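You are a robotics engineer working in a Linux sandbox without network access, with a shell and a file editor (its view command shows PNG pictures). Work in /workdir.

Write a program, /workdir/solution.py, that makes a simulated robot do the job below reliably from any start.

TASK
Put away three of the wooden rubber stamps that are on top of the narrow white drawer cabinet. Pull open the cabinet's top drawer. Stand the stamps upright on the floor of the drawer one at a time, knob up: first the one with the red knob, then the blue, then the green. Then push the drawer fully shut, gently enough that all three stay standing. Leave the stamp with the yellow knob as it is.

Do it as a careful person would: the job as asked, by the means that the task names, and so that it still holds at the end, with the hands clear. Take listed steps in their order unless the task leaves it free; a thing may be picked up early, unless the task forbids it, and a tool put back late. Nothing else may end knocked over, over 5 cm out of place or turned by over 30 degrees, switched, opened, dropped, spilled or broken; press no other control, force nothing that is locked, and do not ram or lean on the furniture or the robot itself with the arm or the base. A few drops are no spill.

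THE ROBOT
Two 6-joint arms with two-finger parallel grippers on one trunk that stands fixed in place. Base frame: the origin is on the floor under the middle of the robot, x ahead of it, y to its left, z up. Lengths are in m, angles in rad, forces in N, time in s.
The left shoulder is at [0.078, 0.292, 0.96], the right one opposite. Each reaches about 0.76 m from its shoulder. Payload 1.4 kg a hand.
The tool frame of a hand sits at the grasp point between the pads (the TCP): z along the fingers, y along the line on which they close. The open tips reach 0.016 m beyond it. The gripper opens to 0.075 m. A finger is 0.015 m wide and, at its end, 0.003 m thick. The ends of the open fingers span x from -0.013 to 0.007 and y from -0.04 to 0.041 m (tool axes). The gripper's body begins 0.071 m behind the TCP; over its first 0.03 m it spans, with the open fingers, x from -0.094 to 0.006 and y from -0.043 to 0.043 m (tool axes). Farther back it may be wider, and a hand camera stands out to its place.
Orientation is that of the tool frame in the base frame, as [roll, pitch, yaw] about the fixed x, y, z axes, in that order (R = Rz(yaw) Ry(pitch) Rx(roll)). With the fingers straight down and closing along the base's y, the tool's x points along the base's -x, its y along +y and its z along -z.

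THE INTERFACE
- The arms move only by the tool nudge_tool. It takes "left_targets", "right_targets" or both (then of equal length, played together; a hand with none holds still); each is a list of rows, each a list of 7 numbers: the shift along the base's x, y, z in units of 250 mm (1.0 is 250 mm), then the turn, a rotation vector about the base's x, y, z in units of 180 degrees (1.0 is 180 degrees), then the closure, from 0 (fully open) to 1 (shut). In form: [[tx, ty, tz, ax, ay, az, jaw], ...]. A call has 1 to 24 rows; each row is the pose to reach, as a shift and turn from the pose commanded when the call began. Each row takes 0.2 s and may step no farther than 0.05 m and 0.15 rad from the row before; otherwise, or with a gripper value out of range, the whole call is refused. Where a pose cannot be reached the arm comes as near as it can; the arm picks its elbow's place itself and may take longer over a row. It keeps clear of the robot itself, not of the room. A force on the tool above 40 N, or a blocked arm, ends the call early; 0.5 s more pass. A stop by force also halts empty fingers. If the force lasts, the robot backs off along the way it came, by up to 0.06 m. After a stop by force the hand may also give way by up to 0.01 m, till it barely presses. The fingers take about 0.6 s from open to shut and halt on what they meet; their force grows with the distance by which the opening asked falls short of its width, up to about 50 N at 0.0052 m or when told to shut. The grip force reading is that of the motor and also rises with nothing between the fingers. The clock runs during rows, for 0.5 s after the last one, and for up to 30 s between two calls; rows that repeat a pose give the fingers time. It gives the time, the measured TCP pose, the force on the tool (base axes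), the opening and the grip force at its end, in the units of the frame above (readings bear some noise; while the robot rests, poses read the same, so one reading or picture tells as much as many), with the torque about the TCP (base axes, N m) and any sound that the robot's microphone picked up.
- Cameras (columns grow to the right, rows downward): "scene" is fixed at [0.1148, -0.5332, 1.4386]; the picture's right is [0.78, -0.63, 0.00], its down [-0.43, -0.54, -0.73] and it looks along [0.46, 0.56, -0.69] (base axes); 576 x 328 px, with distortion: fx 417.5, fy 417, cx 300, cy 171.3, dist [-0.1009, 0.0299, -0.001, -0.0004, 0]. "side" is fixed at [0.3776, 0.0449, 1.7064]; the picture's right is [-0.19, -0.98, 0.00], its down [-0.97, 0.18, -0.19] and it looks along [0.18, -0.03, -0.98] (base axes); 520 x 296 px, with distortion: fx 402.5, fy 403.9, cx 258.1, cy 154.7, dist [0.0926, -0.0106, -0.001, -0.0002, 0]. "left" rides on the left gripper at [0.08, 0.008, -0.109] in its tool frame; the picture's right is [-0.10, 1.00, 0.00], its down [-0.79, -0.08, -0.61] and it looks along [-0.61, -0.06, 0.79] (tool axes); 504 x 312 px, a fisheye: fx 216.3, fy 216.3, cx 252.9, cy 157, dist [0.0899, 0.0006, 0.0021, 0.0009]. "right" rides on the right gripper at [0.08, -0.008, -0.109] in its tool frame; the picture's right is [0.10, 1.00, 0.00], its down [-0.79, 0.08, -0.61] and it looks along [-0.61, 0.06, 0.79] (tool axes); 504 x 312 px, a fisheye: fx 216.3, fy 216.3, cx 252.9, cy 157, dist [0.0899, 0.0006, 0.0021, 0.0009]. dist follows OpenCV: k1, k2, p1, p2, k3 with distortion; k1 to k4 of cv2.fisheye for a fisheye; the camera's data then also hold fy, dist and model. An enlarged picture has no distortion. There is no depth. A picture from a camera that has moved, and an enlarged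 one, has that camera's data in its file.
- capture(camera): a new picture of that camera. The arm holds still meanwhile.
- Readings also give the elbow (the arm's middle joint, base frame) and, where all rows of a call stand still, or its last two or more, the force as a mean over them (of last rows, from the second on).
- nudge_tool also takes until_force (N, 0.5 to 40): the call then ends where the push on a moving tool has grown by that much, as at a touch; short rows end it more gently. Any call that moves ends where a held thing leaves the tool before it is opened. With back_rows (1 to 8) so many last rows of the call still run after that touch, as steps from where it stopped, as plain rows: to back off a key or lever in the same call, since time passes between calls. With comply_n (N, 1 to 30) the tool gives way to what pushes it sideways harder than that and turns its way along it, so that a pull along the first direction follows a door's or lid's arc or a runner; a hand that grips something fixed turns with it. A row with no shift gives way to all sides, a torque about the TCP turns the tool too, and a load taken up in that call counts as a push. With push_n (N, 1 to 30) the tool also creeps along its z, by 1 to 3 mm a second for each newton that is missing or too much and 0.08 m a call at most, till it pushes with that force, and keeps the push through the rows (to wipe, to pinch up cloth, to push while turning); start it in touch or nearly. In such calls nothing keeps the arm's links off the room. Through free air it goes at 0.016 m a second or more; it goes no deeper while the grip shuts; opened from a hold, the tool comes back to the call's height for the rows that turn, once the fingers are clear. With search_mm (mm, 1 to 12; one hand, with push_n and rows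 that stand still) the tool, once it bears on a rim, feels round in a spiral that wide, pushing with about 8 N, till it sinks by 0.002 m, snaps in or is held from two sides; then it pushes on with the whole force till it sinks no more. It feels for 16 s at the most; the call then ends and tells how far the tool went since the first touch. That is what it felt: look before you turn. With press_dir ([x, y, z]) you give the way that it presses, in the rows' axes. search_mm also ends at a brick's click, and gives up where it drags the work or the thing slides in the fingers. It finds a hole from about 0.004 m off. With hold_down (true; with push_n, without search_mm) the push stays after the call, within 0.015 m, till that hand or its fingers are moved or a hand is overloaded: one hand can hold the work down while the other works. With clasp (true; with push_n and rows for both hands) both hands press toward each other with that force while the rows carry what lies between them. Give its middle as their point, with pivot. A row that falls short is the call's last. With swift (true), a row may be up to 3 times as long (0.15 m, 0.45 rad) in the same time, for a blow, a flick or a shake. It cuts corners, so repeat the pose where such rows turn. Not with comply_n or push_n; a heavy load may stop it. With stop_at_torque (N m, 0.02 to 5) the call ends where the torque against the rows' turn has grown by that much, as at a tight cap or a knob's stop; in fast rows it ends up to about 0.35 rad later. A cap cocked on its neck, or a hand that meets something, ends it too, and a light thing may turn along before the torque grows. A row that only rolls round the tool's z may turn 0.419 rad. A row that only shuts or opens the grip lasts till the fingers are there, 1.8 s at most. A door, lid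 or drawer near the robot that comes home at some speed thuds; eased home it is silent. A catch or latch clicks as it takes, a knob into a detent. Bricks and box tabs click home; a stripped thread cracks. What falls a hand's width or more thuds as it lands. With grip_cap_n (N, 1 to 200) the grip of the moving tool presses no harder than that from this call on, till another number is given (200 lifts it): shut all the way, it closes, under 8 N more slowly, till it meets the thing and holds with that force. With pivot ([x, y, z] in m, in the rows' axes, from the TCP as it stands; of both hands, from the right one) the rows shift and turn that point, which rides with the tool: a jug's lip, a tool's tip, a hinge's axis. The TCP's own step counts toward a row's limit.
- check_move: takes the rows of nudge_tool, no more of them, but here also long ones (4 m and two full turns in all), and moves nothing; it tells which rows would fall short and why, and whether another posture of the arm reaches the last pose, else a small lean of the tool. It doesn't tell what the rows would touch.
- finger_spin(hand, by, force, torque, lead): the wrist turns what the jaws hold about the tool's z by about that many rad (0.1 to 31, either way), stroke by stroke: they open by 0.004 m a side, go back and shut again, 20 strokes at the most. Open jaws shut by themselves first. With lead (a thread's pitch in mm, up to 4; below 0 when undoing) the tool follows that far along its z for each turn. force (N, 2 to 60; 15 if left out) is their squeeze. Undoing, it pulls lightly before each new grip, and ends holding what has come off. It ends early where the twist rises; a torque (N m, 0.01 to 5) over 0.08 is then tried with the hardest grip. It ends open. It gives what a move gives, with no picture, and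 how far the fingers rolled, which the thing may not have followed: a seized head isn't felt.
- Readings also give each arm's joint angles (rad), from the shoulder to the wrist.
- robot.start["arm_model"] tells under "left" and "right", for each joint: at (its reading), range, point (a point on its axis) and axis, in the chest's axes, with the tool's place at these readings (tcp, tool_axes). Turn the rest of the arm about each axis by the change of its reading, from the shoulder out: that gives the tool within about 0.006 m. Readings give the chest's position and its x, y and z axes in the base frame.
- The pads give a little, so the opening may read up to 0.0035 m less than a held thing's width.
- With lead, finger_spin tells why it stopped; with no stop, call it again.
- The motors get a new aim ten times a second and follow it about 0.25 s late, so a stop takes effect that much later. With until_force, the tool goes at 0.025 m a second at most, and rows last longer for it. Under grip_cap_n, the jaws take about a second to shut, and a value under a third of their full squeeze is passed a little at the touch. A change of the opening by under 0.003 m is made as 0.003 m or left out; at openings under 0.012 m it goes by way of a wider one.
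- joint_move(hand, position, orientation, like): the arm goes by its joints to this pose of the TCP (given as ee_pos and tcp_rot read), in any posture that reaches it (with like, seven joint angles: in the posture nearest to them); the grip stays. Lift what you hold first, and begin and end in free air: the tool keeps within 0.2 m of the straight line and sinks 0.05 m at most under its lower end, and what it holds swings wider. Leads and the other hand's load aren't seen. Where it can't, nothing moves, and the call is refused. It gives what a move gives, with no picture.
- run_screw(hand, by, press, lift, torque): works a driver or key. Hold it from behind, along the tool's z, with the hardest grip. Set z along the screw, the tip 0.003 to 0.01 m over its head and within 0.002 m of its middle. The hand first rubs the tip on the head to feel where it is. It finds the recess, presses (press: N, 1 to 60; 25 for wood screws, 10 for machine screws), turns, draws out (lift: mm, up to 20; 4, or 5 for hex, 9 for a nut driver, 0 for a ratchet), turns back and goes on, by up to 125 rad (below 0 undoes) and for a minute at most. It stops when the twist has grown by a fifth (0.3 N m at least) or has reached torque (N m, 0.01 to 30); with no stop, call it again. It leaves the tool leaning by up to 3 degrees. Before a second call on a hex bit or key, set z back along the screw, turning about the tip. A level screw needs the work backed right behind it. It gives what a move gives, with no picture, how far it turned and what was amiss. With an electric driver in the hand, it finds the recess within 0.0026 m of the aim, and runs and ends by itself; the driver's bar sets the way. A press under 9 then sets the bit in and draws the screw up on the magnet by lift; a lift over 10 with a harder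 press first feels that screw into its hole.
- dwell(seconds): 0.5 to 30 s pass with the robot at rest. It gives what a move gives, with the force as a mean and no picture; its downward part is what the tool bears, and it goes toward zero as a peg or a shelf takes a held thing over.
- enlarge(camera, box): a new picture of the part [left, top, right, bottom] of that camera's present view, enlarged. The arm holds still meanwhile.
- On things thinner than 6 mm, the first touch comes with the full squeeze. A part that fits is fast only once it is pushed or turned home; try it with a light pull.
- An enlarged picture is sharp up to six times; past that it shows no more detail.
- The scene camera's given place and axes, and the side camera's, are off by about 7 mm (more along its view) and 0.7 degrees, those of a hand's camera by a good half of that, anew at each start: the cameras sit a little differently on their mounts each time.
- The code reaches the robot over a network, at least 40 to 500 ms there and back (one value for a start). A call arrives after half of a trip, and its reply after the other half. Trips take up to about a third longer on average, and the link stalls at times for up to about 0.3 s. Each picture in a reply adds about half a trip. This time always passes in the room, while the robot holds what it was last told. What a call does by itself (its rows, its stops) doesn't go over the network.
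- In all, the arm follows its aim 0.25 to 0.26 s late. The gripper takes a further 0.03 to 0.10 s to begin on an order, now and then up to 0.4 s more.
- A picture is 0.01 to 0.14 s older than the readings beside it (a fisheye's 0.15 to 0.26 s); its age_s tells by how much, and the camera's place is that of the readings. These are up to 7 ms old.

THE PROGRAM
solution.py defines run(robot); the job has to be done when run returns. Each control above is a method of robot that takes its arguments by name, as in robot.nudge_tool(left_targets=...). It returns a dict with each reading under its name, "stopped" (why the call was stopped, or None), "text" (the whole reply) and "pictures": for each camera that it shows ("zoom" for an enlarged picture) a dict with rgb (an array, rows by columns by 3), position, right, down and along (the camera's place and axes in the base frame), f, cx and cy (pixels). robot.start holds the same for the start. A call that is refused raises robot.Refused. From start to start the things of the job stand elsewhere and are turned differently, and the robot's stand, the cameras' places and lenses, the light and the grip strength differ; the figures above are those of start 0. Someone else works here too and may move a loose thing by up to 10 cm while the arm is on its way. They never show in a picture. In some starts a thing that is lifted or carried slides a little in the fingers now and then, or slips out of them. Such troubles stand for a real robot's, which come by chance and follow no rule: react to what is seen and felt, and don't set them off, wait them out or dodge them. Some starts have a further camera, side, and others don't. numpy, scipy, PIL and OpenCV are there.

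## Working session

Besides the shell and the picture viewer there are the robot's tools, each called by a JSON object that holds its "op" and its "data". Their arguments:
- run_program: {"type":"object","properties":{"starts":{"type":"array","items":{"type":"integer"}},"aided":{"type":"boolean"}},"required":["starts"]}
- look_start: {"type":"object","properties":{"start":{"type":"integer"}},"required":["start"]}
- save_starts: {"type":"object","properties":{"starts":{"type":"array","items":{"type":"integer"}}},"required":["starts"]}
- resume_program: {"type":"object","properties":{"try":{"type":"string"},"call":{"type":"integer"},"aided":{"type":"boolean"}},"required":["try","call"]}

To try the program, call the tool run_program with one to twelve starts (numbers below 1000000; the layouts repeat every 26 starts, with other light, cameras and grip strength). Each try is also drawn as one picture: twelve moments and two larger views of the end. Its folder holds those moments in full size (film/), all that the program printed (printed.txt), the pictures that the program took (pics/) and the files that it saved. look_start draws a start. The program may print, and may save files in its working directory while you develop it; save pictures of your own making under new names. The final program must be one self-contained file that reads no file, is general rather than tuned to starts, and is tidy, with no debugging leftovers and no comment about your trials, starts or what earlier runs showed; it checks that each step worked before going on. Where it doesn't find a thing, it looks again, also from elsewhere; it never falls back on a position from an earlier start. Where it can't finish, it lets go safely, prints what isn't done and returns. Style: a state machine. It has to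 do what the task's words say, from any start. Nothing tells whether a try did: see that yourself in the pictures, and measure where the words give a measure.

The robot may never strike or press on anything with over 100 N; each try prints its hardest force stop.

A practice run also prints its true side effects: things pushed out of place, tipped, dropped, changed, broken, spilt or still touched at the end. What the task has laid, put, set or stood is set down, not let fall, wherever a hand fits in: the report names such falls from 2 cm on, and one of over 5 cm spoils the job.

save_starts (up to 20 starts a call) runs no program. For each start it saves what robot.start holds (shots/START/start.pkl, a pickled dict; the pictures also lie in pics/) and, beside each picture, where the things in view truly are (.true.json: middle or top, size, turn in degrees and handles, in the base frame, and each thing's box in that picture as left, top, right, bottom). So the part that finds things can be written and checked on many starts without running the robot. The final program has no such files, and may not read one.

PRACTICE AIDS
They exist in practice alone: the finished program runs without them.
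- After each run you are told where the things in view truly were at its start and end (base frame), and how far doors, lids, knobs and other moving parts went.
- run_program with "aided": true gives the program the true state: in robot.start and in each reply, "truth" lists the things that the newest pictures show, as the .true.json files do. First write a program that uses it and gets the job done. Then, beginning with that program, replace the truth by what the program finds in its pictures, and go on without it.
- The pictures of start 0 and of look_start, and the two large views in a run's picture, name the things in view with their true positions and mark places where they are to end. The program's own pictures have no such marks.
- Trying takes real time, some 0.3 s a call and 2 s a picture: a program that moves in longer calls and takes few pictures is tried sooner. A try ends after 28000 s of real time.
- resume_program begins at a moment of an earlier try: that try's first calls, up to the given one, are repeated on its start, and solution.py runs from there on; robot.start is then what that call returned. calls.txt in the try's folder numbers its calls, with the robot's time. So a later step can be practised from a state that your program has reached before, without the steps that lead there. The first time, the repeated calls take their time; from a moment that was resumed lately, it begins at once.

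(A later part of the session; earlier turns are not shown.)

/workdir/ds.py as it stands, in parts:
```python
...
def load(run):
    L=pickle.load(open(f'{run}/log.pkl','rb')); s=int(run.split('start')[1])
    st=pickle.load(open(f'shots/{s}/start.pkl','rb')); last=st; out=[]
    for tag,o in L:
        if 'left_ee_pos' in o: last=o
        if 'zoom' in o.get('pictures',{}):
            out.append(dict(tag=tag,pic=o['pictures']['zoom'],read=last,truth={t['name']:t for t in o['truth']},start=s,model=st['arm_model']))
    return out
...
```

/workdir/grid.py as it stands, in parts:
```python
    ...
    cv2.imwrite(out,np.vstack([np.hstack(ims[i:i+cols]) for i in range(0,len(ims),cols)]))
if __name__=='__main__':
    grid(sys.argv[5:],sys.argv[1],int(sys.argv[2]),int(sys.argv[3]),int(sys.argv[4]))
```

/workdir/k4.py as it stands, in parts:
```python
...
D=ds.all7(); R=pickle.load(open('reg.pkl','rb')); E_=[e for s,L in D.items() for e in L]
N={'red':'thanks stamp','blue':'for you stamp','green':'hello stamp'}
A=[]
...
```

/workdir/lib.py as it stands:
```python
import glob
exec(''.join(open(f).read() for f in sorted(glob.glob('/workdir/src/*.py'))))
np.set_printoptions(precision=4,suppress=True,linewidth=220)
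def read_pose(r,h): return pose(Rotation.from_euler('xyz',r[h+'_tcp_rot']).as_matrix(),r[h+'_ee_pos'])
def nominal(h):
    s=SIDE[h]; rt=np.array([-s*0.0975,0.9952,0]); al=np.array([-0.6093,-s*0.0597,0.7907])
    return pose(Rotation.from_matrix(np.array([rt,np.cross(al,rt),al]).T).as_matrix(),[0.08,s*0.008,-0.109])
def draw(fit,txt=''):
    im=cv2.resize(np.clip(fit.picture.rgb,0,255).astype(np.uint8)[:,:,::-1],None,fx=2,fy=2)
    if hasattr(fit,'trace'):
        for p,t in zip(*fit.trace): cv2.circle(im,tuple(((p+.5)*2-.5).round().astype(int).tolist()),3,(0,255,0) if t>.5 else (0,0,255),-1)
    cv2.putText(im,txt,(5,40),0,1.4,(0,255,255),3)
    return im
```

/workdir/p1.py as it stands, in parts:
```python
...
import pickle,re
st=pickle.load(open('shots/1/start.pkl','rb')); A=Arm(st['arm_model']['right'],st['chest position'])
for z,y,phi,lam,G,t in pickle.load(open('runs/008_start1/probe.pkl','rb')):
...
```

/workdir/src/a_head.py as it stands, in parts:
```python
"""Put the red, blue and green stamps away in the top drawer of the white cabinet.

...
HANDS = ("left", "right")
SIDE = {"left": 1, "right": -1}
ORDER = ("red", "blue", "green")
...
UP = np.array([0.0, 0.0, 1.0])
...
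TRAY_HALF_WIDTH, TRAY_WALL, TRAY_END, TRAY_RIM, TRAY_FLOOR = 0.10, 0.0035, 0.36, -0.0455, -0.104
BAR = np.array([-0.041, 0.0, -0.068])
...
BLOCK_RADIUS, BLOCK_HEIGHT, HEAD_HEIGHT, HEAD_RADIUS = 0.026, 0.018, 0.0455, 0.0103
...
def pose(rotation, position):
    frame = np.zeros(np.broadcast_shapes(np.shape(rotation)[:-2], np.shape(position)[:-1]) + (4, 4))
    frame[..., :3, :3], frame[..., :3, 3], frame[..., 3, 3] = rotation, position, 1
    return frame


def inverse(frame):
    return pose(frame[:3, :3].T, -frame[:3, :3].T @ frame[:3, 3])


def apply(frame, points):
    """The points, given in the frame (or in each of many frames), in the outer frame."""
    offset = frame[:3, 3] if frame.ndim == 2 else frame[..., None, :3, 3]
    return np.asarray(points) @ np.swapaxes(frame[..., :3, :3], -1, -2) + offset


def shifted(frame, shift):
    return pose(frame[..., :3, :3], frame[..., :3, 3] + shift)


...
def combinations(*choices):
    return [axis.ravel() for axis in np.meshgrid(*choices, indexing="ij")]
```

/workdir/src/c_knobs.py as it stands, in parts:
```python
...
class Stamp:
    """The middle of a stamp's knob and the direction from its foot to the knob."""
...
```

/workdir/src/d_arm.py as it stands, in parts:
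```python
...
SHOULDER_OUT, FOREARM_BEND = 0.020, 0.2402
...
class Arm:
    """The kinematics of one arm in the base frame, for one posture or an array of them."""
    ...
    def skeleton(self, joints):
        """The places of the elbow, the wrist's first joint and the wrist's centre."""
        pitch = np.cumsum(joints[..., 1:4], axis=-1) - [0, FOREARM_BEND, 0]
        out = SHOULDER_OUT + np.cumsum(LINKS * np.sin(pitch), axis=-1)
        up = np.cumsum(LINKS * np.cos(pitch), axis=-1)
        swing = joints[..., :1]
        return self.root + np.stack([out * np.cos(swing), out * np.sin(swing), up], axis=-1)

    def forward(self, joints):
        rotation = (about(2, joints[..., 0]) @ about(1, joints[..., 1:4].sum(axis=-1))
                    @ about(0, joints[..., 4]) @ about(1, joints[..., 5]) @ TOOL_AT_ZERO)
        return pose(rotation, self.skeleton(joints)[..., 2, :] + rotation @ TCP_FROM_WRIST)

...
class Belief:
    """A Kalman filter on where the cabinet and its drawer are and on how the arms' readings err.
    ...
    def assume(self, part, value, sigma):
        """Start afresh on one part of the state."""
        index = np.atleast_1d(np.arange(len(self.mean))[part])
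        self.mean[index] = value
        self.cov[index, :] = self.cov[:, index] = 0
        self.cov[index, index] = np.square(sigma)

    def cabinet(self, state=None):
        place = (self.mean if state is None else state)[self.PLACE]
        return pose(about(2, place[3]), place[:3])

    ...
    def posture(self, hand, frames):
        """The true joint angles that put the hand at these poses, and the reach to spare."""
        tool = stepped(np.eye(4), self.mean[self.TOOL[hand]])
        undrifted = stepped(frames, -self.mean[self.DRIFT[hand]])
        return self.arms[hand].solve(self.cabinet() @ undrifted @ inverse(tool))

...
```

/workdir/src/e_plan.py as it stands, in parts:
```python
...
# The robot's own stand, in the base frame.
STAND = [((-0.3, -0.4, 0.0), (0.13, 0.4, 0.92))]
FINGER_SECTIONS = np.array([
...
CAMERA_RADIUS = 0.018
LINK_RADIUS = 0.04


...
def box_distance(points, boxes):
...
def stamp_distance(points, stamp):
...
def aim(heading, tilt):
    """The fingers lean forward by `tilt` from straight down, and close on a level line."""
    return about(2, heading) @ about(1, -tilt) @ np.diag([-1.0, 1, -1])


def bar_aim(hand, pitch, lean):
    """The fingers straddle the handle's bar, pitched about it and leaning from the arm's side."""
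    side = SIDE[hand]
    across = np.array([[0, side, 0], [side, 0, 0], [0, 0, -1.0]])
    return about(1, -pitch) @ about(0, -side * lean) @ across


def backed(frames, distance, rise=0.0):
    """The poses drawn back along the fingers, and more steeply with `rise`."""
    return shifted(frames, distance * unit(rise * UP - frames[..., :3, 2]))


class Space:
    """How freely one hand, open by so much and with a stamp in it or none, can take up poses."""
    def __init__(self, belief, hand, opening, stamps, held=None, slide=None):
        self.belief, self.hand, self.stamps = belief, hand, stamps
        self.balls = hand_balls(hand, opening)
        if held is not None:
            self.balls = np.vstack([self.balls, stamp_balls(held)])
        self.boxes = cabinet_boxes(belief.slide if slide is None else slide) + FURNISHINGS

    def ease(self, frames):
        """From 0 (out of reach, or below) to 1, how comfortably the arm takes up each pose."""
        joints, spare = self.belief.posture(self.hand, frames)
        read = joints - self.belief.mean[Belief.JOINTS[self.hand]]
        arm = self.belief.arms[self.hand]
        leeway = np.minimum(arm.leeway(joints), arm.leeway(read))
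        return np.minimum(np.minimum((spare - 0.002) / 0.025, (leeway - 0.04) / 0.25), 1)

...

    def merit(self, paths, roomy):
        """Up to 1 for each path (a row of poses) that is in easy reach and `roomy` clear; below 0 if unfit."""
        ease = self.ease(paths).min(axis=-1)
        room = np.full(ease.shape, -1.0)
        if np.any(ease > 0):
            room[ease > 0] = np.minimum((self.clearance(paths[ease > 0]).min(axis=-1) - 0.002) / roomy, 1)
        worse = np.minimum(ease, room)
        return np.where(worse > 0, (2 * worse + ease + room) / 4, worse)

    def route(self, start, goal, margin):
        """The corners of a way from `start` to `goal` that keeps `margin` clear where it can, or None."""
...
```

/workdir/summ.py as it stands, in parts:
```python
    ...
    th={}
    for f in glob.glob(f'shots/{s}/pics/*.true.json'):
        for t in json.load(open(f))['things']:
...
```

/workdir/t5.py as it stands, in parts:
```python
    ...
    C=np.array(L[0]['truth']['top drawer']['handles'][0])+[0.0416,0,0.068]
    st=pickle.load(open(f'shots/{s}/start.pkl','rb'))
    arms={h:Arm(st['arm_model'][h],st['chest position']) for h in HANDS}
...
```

View /workdir/runs/008_start1/film.png

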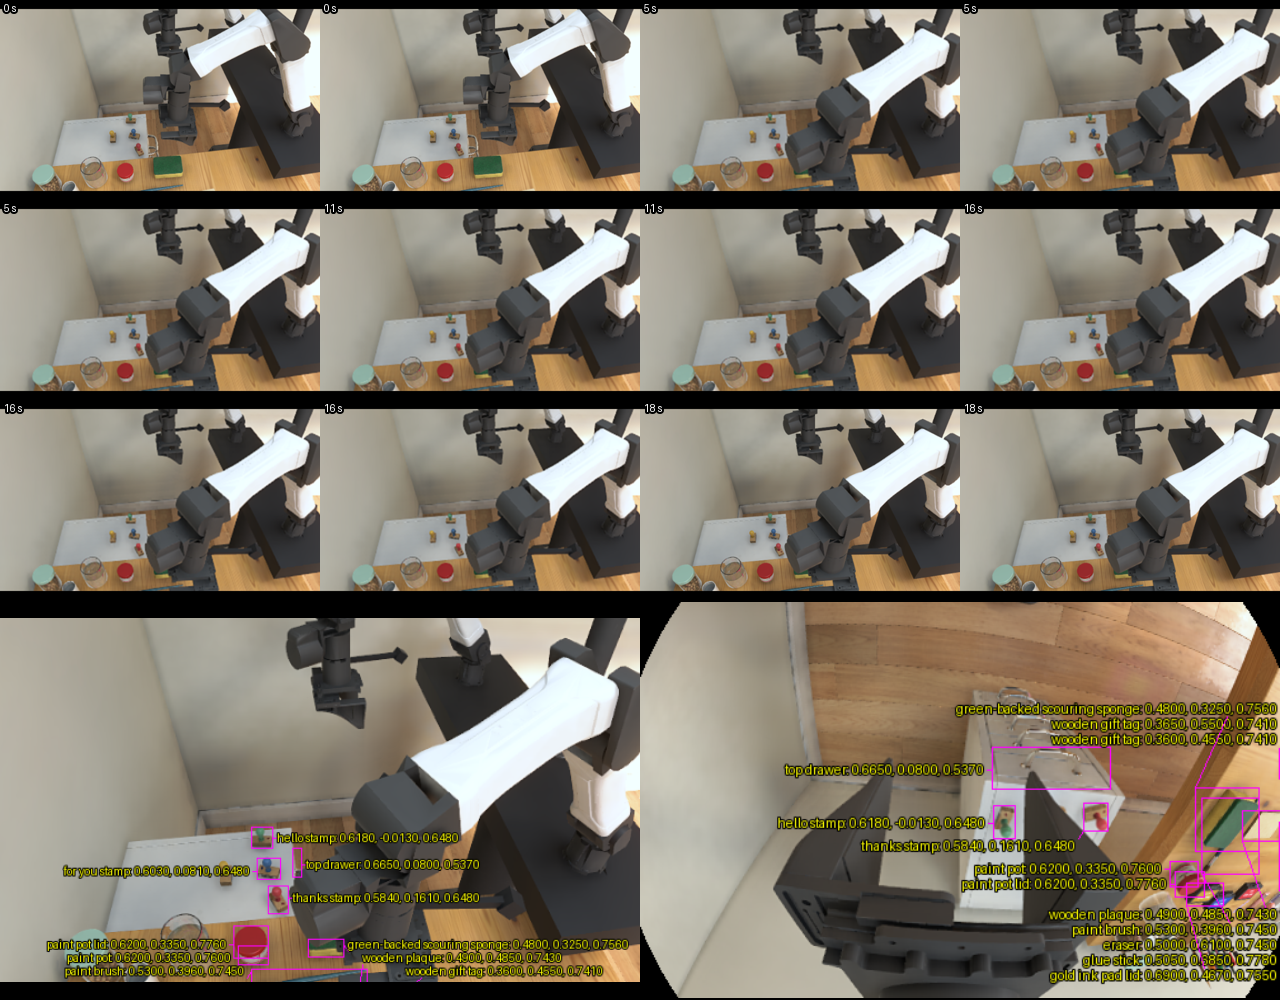

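```bash
cd /workdir; python3 - <<'E'
s=open('src/e_plan.py').read()
s=s.replace("STAND = [((-0.3, -0.4, 0.0), (0.13, 0.4, 0.92))]","STAND = [((-0.3, -0.45, 0.78), (0.168, 0.45, 0.87)), ((-0.3, -0.1, 0.0), (0.08, 0.1, 0.8))]")
a=s.index('    def ease(');b=s.index('    def merit(')
s=s[:a]+'''    def postures(self, frames):
        """The joint angles for these poses, as they truly are and as they read, and the reach to spare."""
        joints, spare = self.belief.posture(self.hand, frames)
        return np.stack([joints, joints - self.belief.mean[Belief.JOINTS[self.hand]]]), spare

    def ease(self, frames):
        """From 0 (out of reach, or below) to 1, how comfortably the arm takes up each pose."""
        joints, spare = self.postures(frames)
        bend = joints[..., 2].min(axis=0) - FOREARM_BEND
        leeway = self.arm.leeway(joints).min(axis=0)
        reach = np.where(spare > 0, (bend - 0.15) / 0.55, spare * 10 - 0.3)
        return np.minimum(np.minimum(reach, (leeway - 0.04) / 0.25), 1)

    def clearance(self, frames):
        """For each pose, the least distance from the hand or the arm to anything else."""
        joints = self.postures(frames)[0]
        links = LINK_MIX @ self.arm.skeleton(joints)
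        bulky = self.balls[self.balls[:, 3] > 0.011]
        to_stand = np.minimum(
            box_distance(links, STAND).min(axis=-1) - LINK_RADIUS,
            np.min(box_distance(apply(self.arm.forward(joints), bulky[:, :3]), STAND) - bulky[:, 3], axis=-1))
        points = np.concatenate([apply(frames, self.balls[:, :3]),
                                 apply(inverse(self.belief.cabinet()), links[0])], axis=-2)
        distance = box_distance(points, self.boxes)
        for stamp in self.stamps:
            distance = np.minimum(distance, stamp_distance(points, stamp))
        radii = np.r_[self.balls[:, 3], [LINK_RADIUS] * len(LINK_MIX)]
        return np.minimum(np.min(distance - radii, axis=-1), to_stand.min(axis=0))

'''+s[b:]
s=s.replace("LINK_RADIUS = 0.04\n","""# Balls along the forearm and the wrist, as blends of the elbow's and the two wrist joints' places.
LINK_MIX = np.array([[0.75, 0.25, 0], [0.5, 0.5, 0], [0.25, 0.75, 0], [0, 1, 0], [0, 0.5, 0.5]])
LINK_RADIUS = 0.04
""")
s=s.replace("self.belief, self.hand, self.stamps = belief, hand, stamps","self.belief, self.hand, self.stamps = belief, hand, stamps\n        self.arm = belief.arms[hand]")
open('src/e_plan.py','w').write(s)
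E
cat > src/f_choose.py <<'E'


# ---------------------------------------------------------------- choosing poses

GRIP_POINT = np.array([-0.005, 0.0, 0.001])
PICK_OPENING, RELEASE_OPENING, BAR_OPENING = 0.046, 0.038, 0.034
LANES = {"red": 0.06, "blue": 0.0, "green": -0.06}
HEADINGS = np.radians(np.arange(-60, 61, 7.5))
TILTS = np.radians(np.arange(15, 79, 3))
TILT_SLACK = np.radians(9.5)


def holding_at(rotations, heads, grip=GRIP_POINT):
    return pose(rotations, heads - rotations @ grip)


def choose_vantage(space, mount, target, distance, variant):
    """A pose from which the target shows clear of the fingers; each variant looks from elsewhere."""
    heading, steepness, reach = combinations(HEADINGS[::2], np.radians([35, 45, 55, 65]),
                                             distance * np.array([1, 1.15, 1.3]))
    sight = aim(heading, np.pi / 2 - steepness)[:, :, 2]
    frames = holding_at(aim(heading, np.radians(70) - steepness), target - reach[:, None] * sight,
                        mount[:3, 3])
    liked_heading, liked_steepness = np.radians([(15, 48), (40, 62), (-10, 40)][variant % 3])
    merit = space.merit(frames[:, None], 0.04)
    score = (merit - np.abs(heading + SIDE[space.hand] * liked_heading)
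             - 1.5 * np.abs(steepness - liked_steepness) - 4 * reach)
    return frames[np.argmax(np.where(merit > 0.3, score, -np.inf))] if merit.max() > 0.3 else None


def bar_path(hand, lean, pitches, slides):
    """The hand's poses on the handle at these slides, turning about the bar on the way."""
    places = BAR - np.outer(slides, [1, 0, 0])
    return pose(bar_aim(hand, np.interp(slides, *pitches), lean), places)


def choose_haul(belief, stamps, widths):
    """The hand, its lean and its pitches that work the drawer between shut and one of these widths."""
    best, most = None, -np.inf
    leans = np.radians([15, 22, 29, 36])
    for hand, width in product(HANDS, widths):
        ends = []
        for slide, pitches in ((0.0, np.arange(25, 56, 5)), (width, np.arange(-12, 36, 3))):
            lean, pitch = np.meshgrid(leans, np.radians(pitches), indexing="ij")
            frames = pose(bar_aim(hand, pitch, lean), BAR - [slide, 0, 0])
            paths = np.stack([frames, backed(frames, 0.025, 1), backed(frames, 0.05, 1)], axis=2)
            merit = Space(belief, hand, BAR_OPENING, stamps, slide=slide).merit(paths, 0.012)
            liked = np.where(merit > 0, merit - 0.3 * np.abs(pitch - np.radians(30)), -np.inf)
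            ends.append((liked.max(axis=1), np.radians(pitches)[liked.argmax(axis=1)]))
        score = np.minimum(ends[0][0], 0.7) + np.minimum(ends[1][0], 0.5) + 8 * width - 0.3 * SIDE[hand]
        score -= 0.2 * np.abs(leans - np.radians(27))
        index = np.argmax(score)
        if score[index] > most:
            most = score[index]
            best = hand, leans[index], ([0.02, width], [ends[0][1][index], ends[1][1][index]])
    return best


def drawer_spots(colour):
    x, y = combinations([-0.046, -0.06, -0.08, -0.11], [-0.06, -0.03, 0.0, 0.03, 0.06])
    return np.c_[x, y, np.full(len(x), TRAY_FLOOR)], -15 * np.abs(y - LANES[colour]) + 2 * x


def top_spots(hand):
    x, y = combinations([0.034, 0.05], np.linspace(-0.1, 0.1, 11))
    return np.c_[x, y, np.zeros(len(x))], 6 * SIDE[hand] * y - 12 * x


def choose_places(space, spots, tilts, grip=GRIP_POINT):
    """For each tilt, the best pose that stands a stamp on one of the spots, and its score."""
    feet, liking = spots
    room = box_distance(feet + HEAD_HEIGHT * UP, space.boxes)
    for stamp in space.stamps:
        room = np.minimum(room, stamp_distance(feet + 0.01 * UP, stamp))
    room = np.minimum((room - BLOCK_RADIUS - 0.002) / 0.012, 1)
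    liking = np.where(room > 0, liking + 0.4 * room, -np.inf)
    tilt, spot, heading = combinations(tilts, np.argsort(-liking)[:10], HEADINGS[2:-2])
    frames = holding_at(aim(heading, tilt), feet[spot] + HEAD_HEIGHT * UP, grip)
    merit = space.merit(np.stack([frames, shifted(frames, 0.04 * UP)], axis=1), 0.014)
    score = np.where(merit > 0, merit + liking[spot] - 0.1 * np.abs(heading), -np.inf)
    score = score.reshape(len(tilts), -1)
    best = score.argmax(axis=1)
    return frames.reshape(len(tilts), -1, 4, 4)[np.arange(len(tilts)), best], score.max(axis=1)


def mismatch_cost(first, second):
    gap = np.abs(np.subtract.outer(first, second))
    return np.where(gap < TILT_SLACK, 4 * gap, np.inf)


def choose_pick(belief, colour, stamp, others):
    """The hand and the pose to take a standing stamp with, best such that it can go right in."""
    best, most = None, -np.inf
    tilt, heading = combinations(TILTS, HEADINGS)
    for hand in HANDS:
        frames = holding_at(aim(heading, tilt), stamp.head)
        paths = np.stack([frames, backed(frames, 0.03, 0.5), backed(frames, 0.06, 0.5)], axis=1)
        merit = Space(belief, hand, PICK_OPENING, others).merit(paths, 0.016)
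        if merit.max() <= 0:
            continue
        placing = choose_places(Space(belief, hand, RELEASE_OPENING, others), drawer_spots(colour), TILTS)[1]
        onward = np.maximum(np.max(placing - mismatch_cost(tilt, TILTS), axis=1), -1.5)
        score = np.where(merit > 0, 1.5 * merit + onward - 0.2 * np.abs(tilt - np.radians(38)), -np.inf)
        if score.max() > most:
            best, most = (hand, frames[np.argmax(score)]), score.max()
    return best


def choose_place(space, colour, held):
    """The pose to stand the held stamp in the drawer with or, failing that, in nearer reach on the top."""
    level_tilt = np.arctan2(-held.axis[0], -held.axis[2])
    tilts = level_tilt + np.radians([0, -3, 3, -6, -9])
    for spots in (drawer_spots(colour), top_spots(space.hand)):
        frames, score = choose_places(space, spots, tilts, held.head)
        score = score - mismatch_cost(level_tilt, tilts)
        if np.isfinite(score.max()):
            return frames[np.argmax(score)]
    return None
E
cat > tp.py <<'E'
from lib import *
import pickle,json,time,sys
def truth(s):
    T={}
    for f in glob.glob(f'shots/{s}/pics/*.true.json'):
        j=json.load(open(f)); j=j if isinstance(j,list) else j.get('things',j)
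        for t in j: T[t['name']]=t
    return T
N={'red':'thanks stamp','blue':'for you stamp','green':'hello stamp'}
def ht(F): return '(h%3.0f t%2.0f)'%(np.degrees(np.arctan2(-F[0,1],F[1,1])),np.degrees(np.arccos(-F[2,2])))
def setup(s):
    st=pickle.load(open(f'shots/{s}/start.pkl','rb')); T=truth(s); C=np.array(T['top drawer']['handles'][0])+[0.040,0,0.068]
    B=Belief({h:Arm(st['arm_model'][h],st['chest position']) for h in HANDS},{h:read_pose(st,h) for h in HANDS}); B.assume(B.PLACE,[*C,0],1e-3)
    S={c:Stamp(np.r_[(np.array(T[n]['centre'])-C)[:2],HEAD_HEIGHT],UP) for c,n in N.items()}; S['yellow']=Stamp(np.array([0.15,0,HEAD_HEIGHT]),UP)
    return B,S,C
if __name__=='__main__':
  for s in map(int,sys.argv[1:]):
    B,S,C=setup(s); t=time.time()
    h,lean,p=choose_haul(B,list(S.values()),np.arange(0.22,0.301,0.01)); B.assume(B.SLIDE,p[0][1],1e-3)
    o=f'{s:2d} {C[:2].round(2)} {h[0]} w{p[0][1]:.2f} l{np.degrees(lean):.0f} p{np.degrees(p[1]).round()}'
    for c in ORDER:
        oth=[v for k,v in S.items() if k!=c]
        r=choose_pick(B,c,S[c],oth)
        if r is None: o+=' | NO PICK'; continue
        h,g=r; held=Stamp(GRIP_POINT,g[:3,:3].T@UP); sp=Space(B,h,RELEASE_OPENING,oth); sq=Space(B,h,PICK_OPENING,oth)
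        pl=choose_place(sp,c,held); hd=apply(pl,GRIP_POINT)
        sc=Space(B,h,0.021,oth,held); rt=sc.route(shifted(g,0.018*UP),shifted(pl,0.015*UP),0.012)
        o+=f' | {h[0]}{ht(g)} e{sq.ease(g):.1f} c{sq.clearance(g[None])[0]*1000:.0f} > {ht(pl)} {(hd[:2]*1000).round()}{"TOP" if hd[2]>0 else ""} e{sp.ease(pl):.1f} c{sp.clearance(pl[None])[0]*1000:.0f} '+('NOROUTE' if rt is None else f'r{len(rt)},{max(x[2,3] for x in rt)-g[2,3]:.2f}')
        S[c]=Stamp(hd,UP)
    print(o.replace('. ',' '),round(time.time()-t),flush=True)
E
export OMP_NUM_THREADS=1; (python3 tp.py $(seq 0 12) > tp1.txt 2>&1 & python3 tp.py $(seq 13 25) > tp2.txt 2>&1; wait); cat tp1.txt tp2.txt
```

```text
 0 [ 0.65 -0.02] r w0.30 l29 p[40 18.] | l(h -7 t63) e0.1 c14 > (h 23 t57) [-80  60.] e1.0 c15 r2,0.02 | r(h 23 t57) e0.7 c26 > (h  7 t57) [-46   0.] e1.0 c15 r2,0.02 | r(h 15 t57) e0.8 c29 > (h-23 t57) [-80 -60.] e1.0 c15 r2,0.02 3
 1 [0.55 0.08] r w0.25 l15 p[45  6.] | l(h-15 t39) e1.0 c28 > (h 23 t39) [-46  60.] e1.0 c16 r2,0.02 | l(h-60 t36) e1.0 c28 > (h-30 t36) [-80   0.] e1.0 c17 r2,0.02 | l(h-45 t48) e1.0 c28 > (h-38 t48) [-46 -60.] e1.0 c16 r2,0.02 5
 2 [0.55 0.03] r w0.25 l15 p[30  6.] | l(h-23 t39) e1.0 c28 > (h 23 t39) [-46  60.] e1.0 c16 r2,0.02 | l(h-60 t36) e1.0 c28 > (h-30 t36) [-80   0.] e1.0 c17 r2,0.02 | r(h-15 t39) e1.0 c28 > (h-23 t39) [-46 -60.] e1.0 c16 r2,0.02 5
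 3 [0.6  0.03] r w0.30 l15 p[45  6.] | l(h  7 t48) e1.0 c18 > (h 23 t48) [-46  60.] e1.0 c16 r2,0.02 | r(h 23 t54) e1.0 c23 > (h -0 t54) [-80   0.] e1.0 c23 r2,0.02 | r(h 15 t42) e1.0 c28 > (h-15 t42) [-46 -60.] e1.0 c14 r2,0.02 4
 4 [0.6  0.03] r w0.30 l15 p[45  6.] | l(h -7 t39) e1.0 c18 > (h 23 t39) [-46  60.] e1.0 c16 r2,0.02 | l(h-38 t45) e1.0 c28 > (h -0 t45) [-80   0.] e1.0 c26 r2,0.02 | r(h -0 t39) e1.0 c28 > (h-15 t39) [-46 -60.] e0.9 c14 r2,0.02 4
 5 [0.55 0.03] r w0.25 l15 p[30  6.] | l(h -0 t39) e1.0 c22 > (h 23 t39) [-46  60.] e1.0 c16 r2,0.02 | l(h-30 t36) e1.0 c28 > (h-30 t36) [-80   0.] e1.0 c17 r2,0.02 | l(h-45 t39) e1.0 c28 > (h-23 t39) [-46 -60.] e1.0 c16 r2,0.02 5
 6 [0.6  0.08] r w0.28 l29 p[45  9.] | l(h -0 t45) e1.0 c20 > (h 23 t45) [-46  60.] e1.0 c16 r3,0.07 | l(h-30 t39) e1.0 c28 > (h -0 t39) [-80   0.] e1.0 c21 r2,0.02 | r(h 15 t51) e1.0 c28 > (h-15 t51) [-80 -60.] e1.0 c14 r2,0.02 4
 7 [0.6  0.08] r w0.28 l29 p[45  9.] | l(h-23 t51) e1.0 c28 > (h 23 t51) [-46  60.] e1.0 c16 r2,0.02 | l(h-38 t39) e1.0 c28 > (h -0 t39) [-80   0.] e1.0 c21 r2,0.02 | l(h-30 t57) e1.0 c29 > (h-38 t57) [-110  -60.] e1.0 c15 r2,0.02 4
 8 [0.6  0.08] r w0.28 l29 p[45  9.] | l(h  7 t42) e1.0 c19 > (h 23 t42) [-46  60.] e1.0 c16 r4,0.04 | l(h-30 t39) e1.0 c28 > (h -0 t39) [-80   0.] e1.0 c21 r2,0.02 | l(h-38 t51) e1.0 c28 > (h-45 t51) [-46 -60.] e1.0 c16 r2,0.02 4
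 9 [0.6  0.03] r w0.30 l15 p[45  6.] | l(h-30 t39) e1.0 c28 > (h 23 t39) [-46  60.] e1.0 c16 r2,0.02 | r(h 38 t57) e0.8 c17 > (h -0 t57) [-80   0.] e1.0 c15 r2,0.02 | r(h  7 t39) e1.0 c28 > (h-15 t39) [-46 -60.] e0.9 c14 r2,0.02 4
10 [0.55 0.03] r w0.25 l15 p[30  6.] | l(h-23 t39) e1.0 c28 > (h 23 t39) [-46  60.] e1.0 c16 r2,0.02 | l(h-23 t51) e1.0 c18 > (h -0 t51) [-46   0.] e1.0 c16 r2,0.02 | r(h-15 t36) e1.0 c28 > (h-38 t36) [-80 -60.] e1.0 c16 r2,0.02 5
11 [0.6  0.03] r w0.30 l15 p[45  6.] | l(h-15 t57) e1.0 c28 > (h 23 t57) [-46  60.] e1.0 c15 r2,0.02 | l(h-38 t54) e1.0 c28 > (h -0 t54) [-80   0.] e1.0 c23 r2,0.02 | r(h 23 t57) e0.6 c29 > (h-23 t57) [-110  -60.] e1.0 c15 r2,0.02 4
12 [0.6  0.08] r w0.28 l29 p[45  9.] | l(h-15 t45) e1.0 c28 > (h 23 t45) [-46  60.] e1.0 c16 r2,0.02 | l(h-38 t45) e1.0 c28 > (h -0 t45) [-80   0.] e1.0 c18 r2,0.02 | r(h 23 t60) e1.0 c29 > (h -7 t60) [-46 -60.] e1.0 c6 r2,0.02 4
13 [0.55 0.08] r w0.25 l15 p[45  6.] | l(h-23 t39) e1.0 c28 > (h 23 t39) [-46  60.] e1.0 c16 r2,0.02 | l(h-38 t36) e1.0 c28 > (h-30 t36) [-80   0.] e1.0 c17 r2,0.02 | r(h 23 t48) e1.0 c28 > (h-23 t48) [-46 -60.] e0.9 c14 r2,0.02 4
14 [0.6  0.08] r w0.28 l29 p[45  9.] | l(h-15 t39) e1.0 c26 > (h 23 t39) [-46  60.] e1.0 c16 r2,0.02 | l(h-30 t39) e1.0 c28 > (h -0 t39) [-80   0.] e1.0 c21 r2,0.02 | l(h-23 t57) e0.6 c28 > (h-38 t57) [-110  -60.] e1.0 c15 r2,0.02 4
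15 [0.55 0.03] r w0.25 l15 p[30  6.] | l(h-15 t39) e1.0 c20 > (h 23 t39) [-46  60.] e1.0 c16 r2,0.02 | l(h-45 t36) e1.0 c28 > (h-30 t36) [-80   0.] e1.0 c17 r2,0.02 | r(h 15 t39) e1.0 c28 > (h-23 t39) [-46 -60.] e1.0 c16 r2,0.02 5
16 [0.6  0.08] r w0.28 l29 p[45  9.] | l(h 23 t39) e1.0 c21 > (h 23 t39) [-46  60.] e1.0 c16 r2,0.02 | l(h-45 t39) e1.0 c28 > (h -0 t39) [-80   0.] e1.0 c21 r2,0.02 | r(h  7 t48) e1.0 c28 > (h-15 t48) [-80 -60.] e1.0 c14 r2,0.02 4
17 [0.55 0.03] r w0.25 l15 p[30  6.] | l(h-30 t39) e1.0 c28 > (h 23 t39) [-46  60.] e1.0 c16 r2,0.02 | r(h 15 t45) e1.0 c20 > (h -7 t45) [-46   0.] e1.0 c16 r2,0.02 | r(h 23 t39) e1.0 c28 > (h-38 t39) [-80 -60.] e1.0 c16 r2,0.02 5
18 [0.6  0.03] r w0.30 l15 p[45  6.] | l(h-23 t57) e1.0 c29 > (h 23 t57) [-46  60.] e1.0 c15 r2,0.02 | l(h-30 t54) e1.0 c28 > (h -0 t54) [-80   0.] e1.0 c23 r2,0.02 | r(h 23 t48) e1.0 c28 > (h-23 t48) [-46 -60.] e0.9 c14 r2,0.02 3
19 [0.6  0.03] r w0.30 l15 p[45  6.] | l(h-30 t42) e1.0 c26 > (h 23 t42) [-46  60.] e1.0 c16 r2,0.02 | l(h-30 t57) e1.0 c29 > (h -0 t57) [-80   0.] e1.0 c15 r2,0.02 | r(h 15 t48) e1.0 c28 > (h-23 t48) [-46 -60.] e0.9 c14 r2,0.02 4
20 [0.6  0.03] r w0.30 l15 p[45  6.] | l(h-23 t39) e1.0 c28 > (h 23 t39) [-46  60.] e1.0 c16 r2,0.02 | l(h-38 t48) e1.0 c28 > (h -0 t48) [-80   0.] e1.0 c25 r2,0.02 | r(h 15 t51) e1.0 c28 > (h-23 t51) [-110  -60.] e1.0 c15 r2,0.02 4
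21 [0.65 0.03] r w0.30 l36 p[45 18.] | l(h-15 t51) e1.0 c18 > (h 23 t51) [-60  60.] e1.0 c16 r2,0.02 | l(h-23 t60) e0.5 c29 > (h -0 t57) [-46   0.] e1.0 c15 r2,0.02 | r(h 15 t54) e1.0 c28 > (h-23 t54) [-110  -60.] e1.0 c15 r2,0.02 3
22 [0.55 0.03] r w0.25 l15 p[30  6.] | l(h-23 t39) e1.0 c28 > (h 23 t39) [-46  60.] e1.0 c16 r2,0.02 | l(h-45 t36) e1.0 c28 > (h-30 t36) [-80   0.] e1.0 c17 r2,0.02 | r(h-30 t39) e1.0 c28 > (h-23 t39) [-46 -60.] e1.0 c16 r2,0.02 5
23 [0.6  0.08] r w0.28 l29 p[45  9.] | l(h-23 t51) e1.0 c28 > (h 23 t51) [-46  60.] e1.0 c16 r2,0.02 | l(h-38 t42) e1.0 c28 > (h -0 t42) [-80   0.] e1.0 c19 r2,0.02 | r(h 23 t51) e1.0 c28 > (h-15 t51) [-80 -60.] e1.0 c14 r2,0.02 4
24 [0.55 0.03] r w0.25 l15 p[30  6.] | l(h-15 t39) e1.0 c21 > (h 23 t39) [-46  60.] e1.0 c16 r2,0.02 | l(h-23 t36) e1.0 c28 > (h-30 t36) [-80   0.] e1.0 c17 r2,0.02 | r(h -7 t39) e1.0 c28 > (h-23 t39) [-46 -60.] e1.0 c16 r2,0.02 5
25 [0.6  0.03] r w0.30 l15 p[45  6.] | l(h-15 t39) e1.0 c28 > (h 23 t39) [-46  60.] e1.0 c16 r2,0.02 | l(h-23 t54) e1.0 c28 > (h -0 t54) [-80   0.] e1.0 c23 r2,0.02 | r(h 23 t57) e0.8 c29 > (h-23 t57) [-110  -60.] e1.0 c15 r2,0.02 3
```

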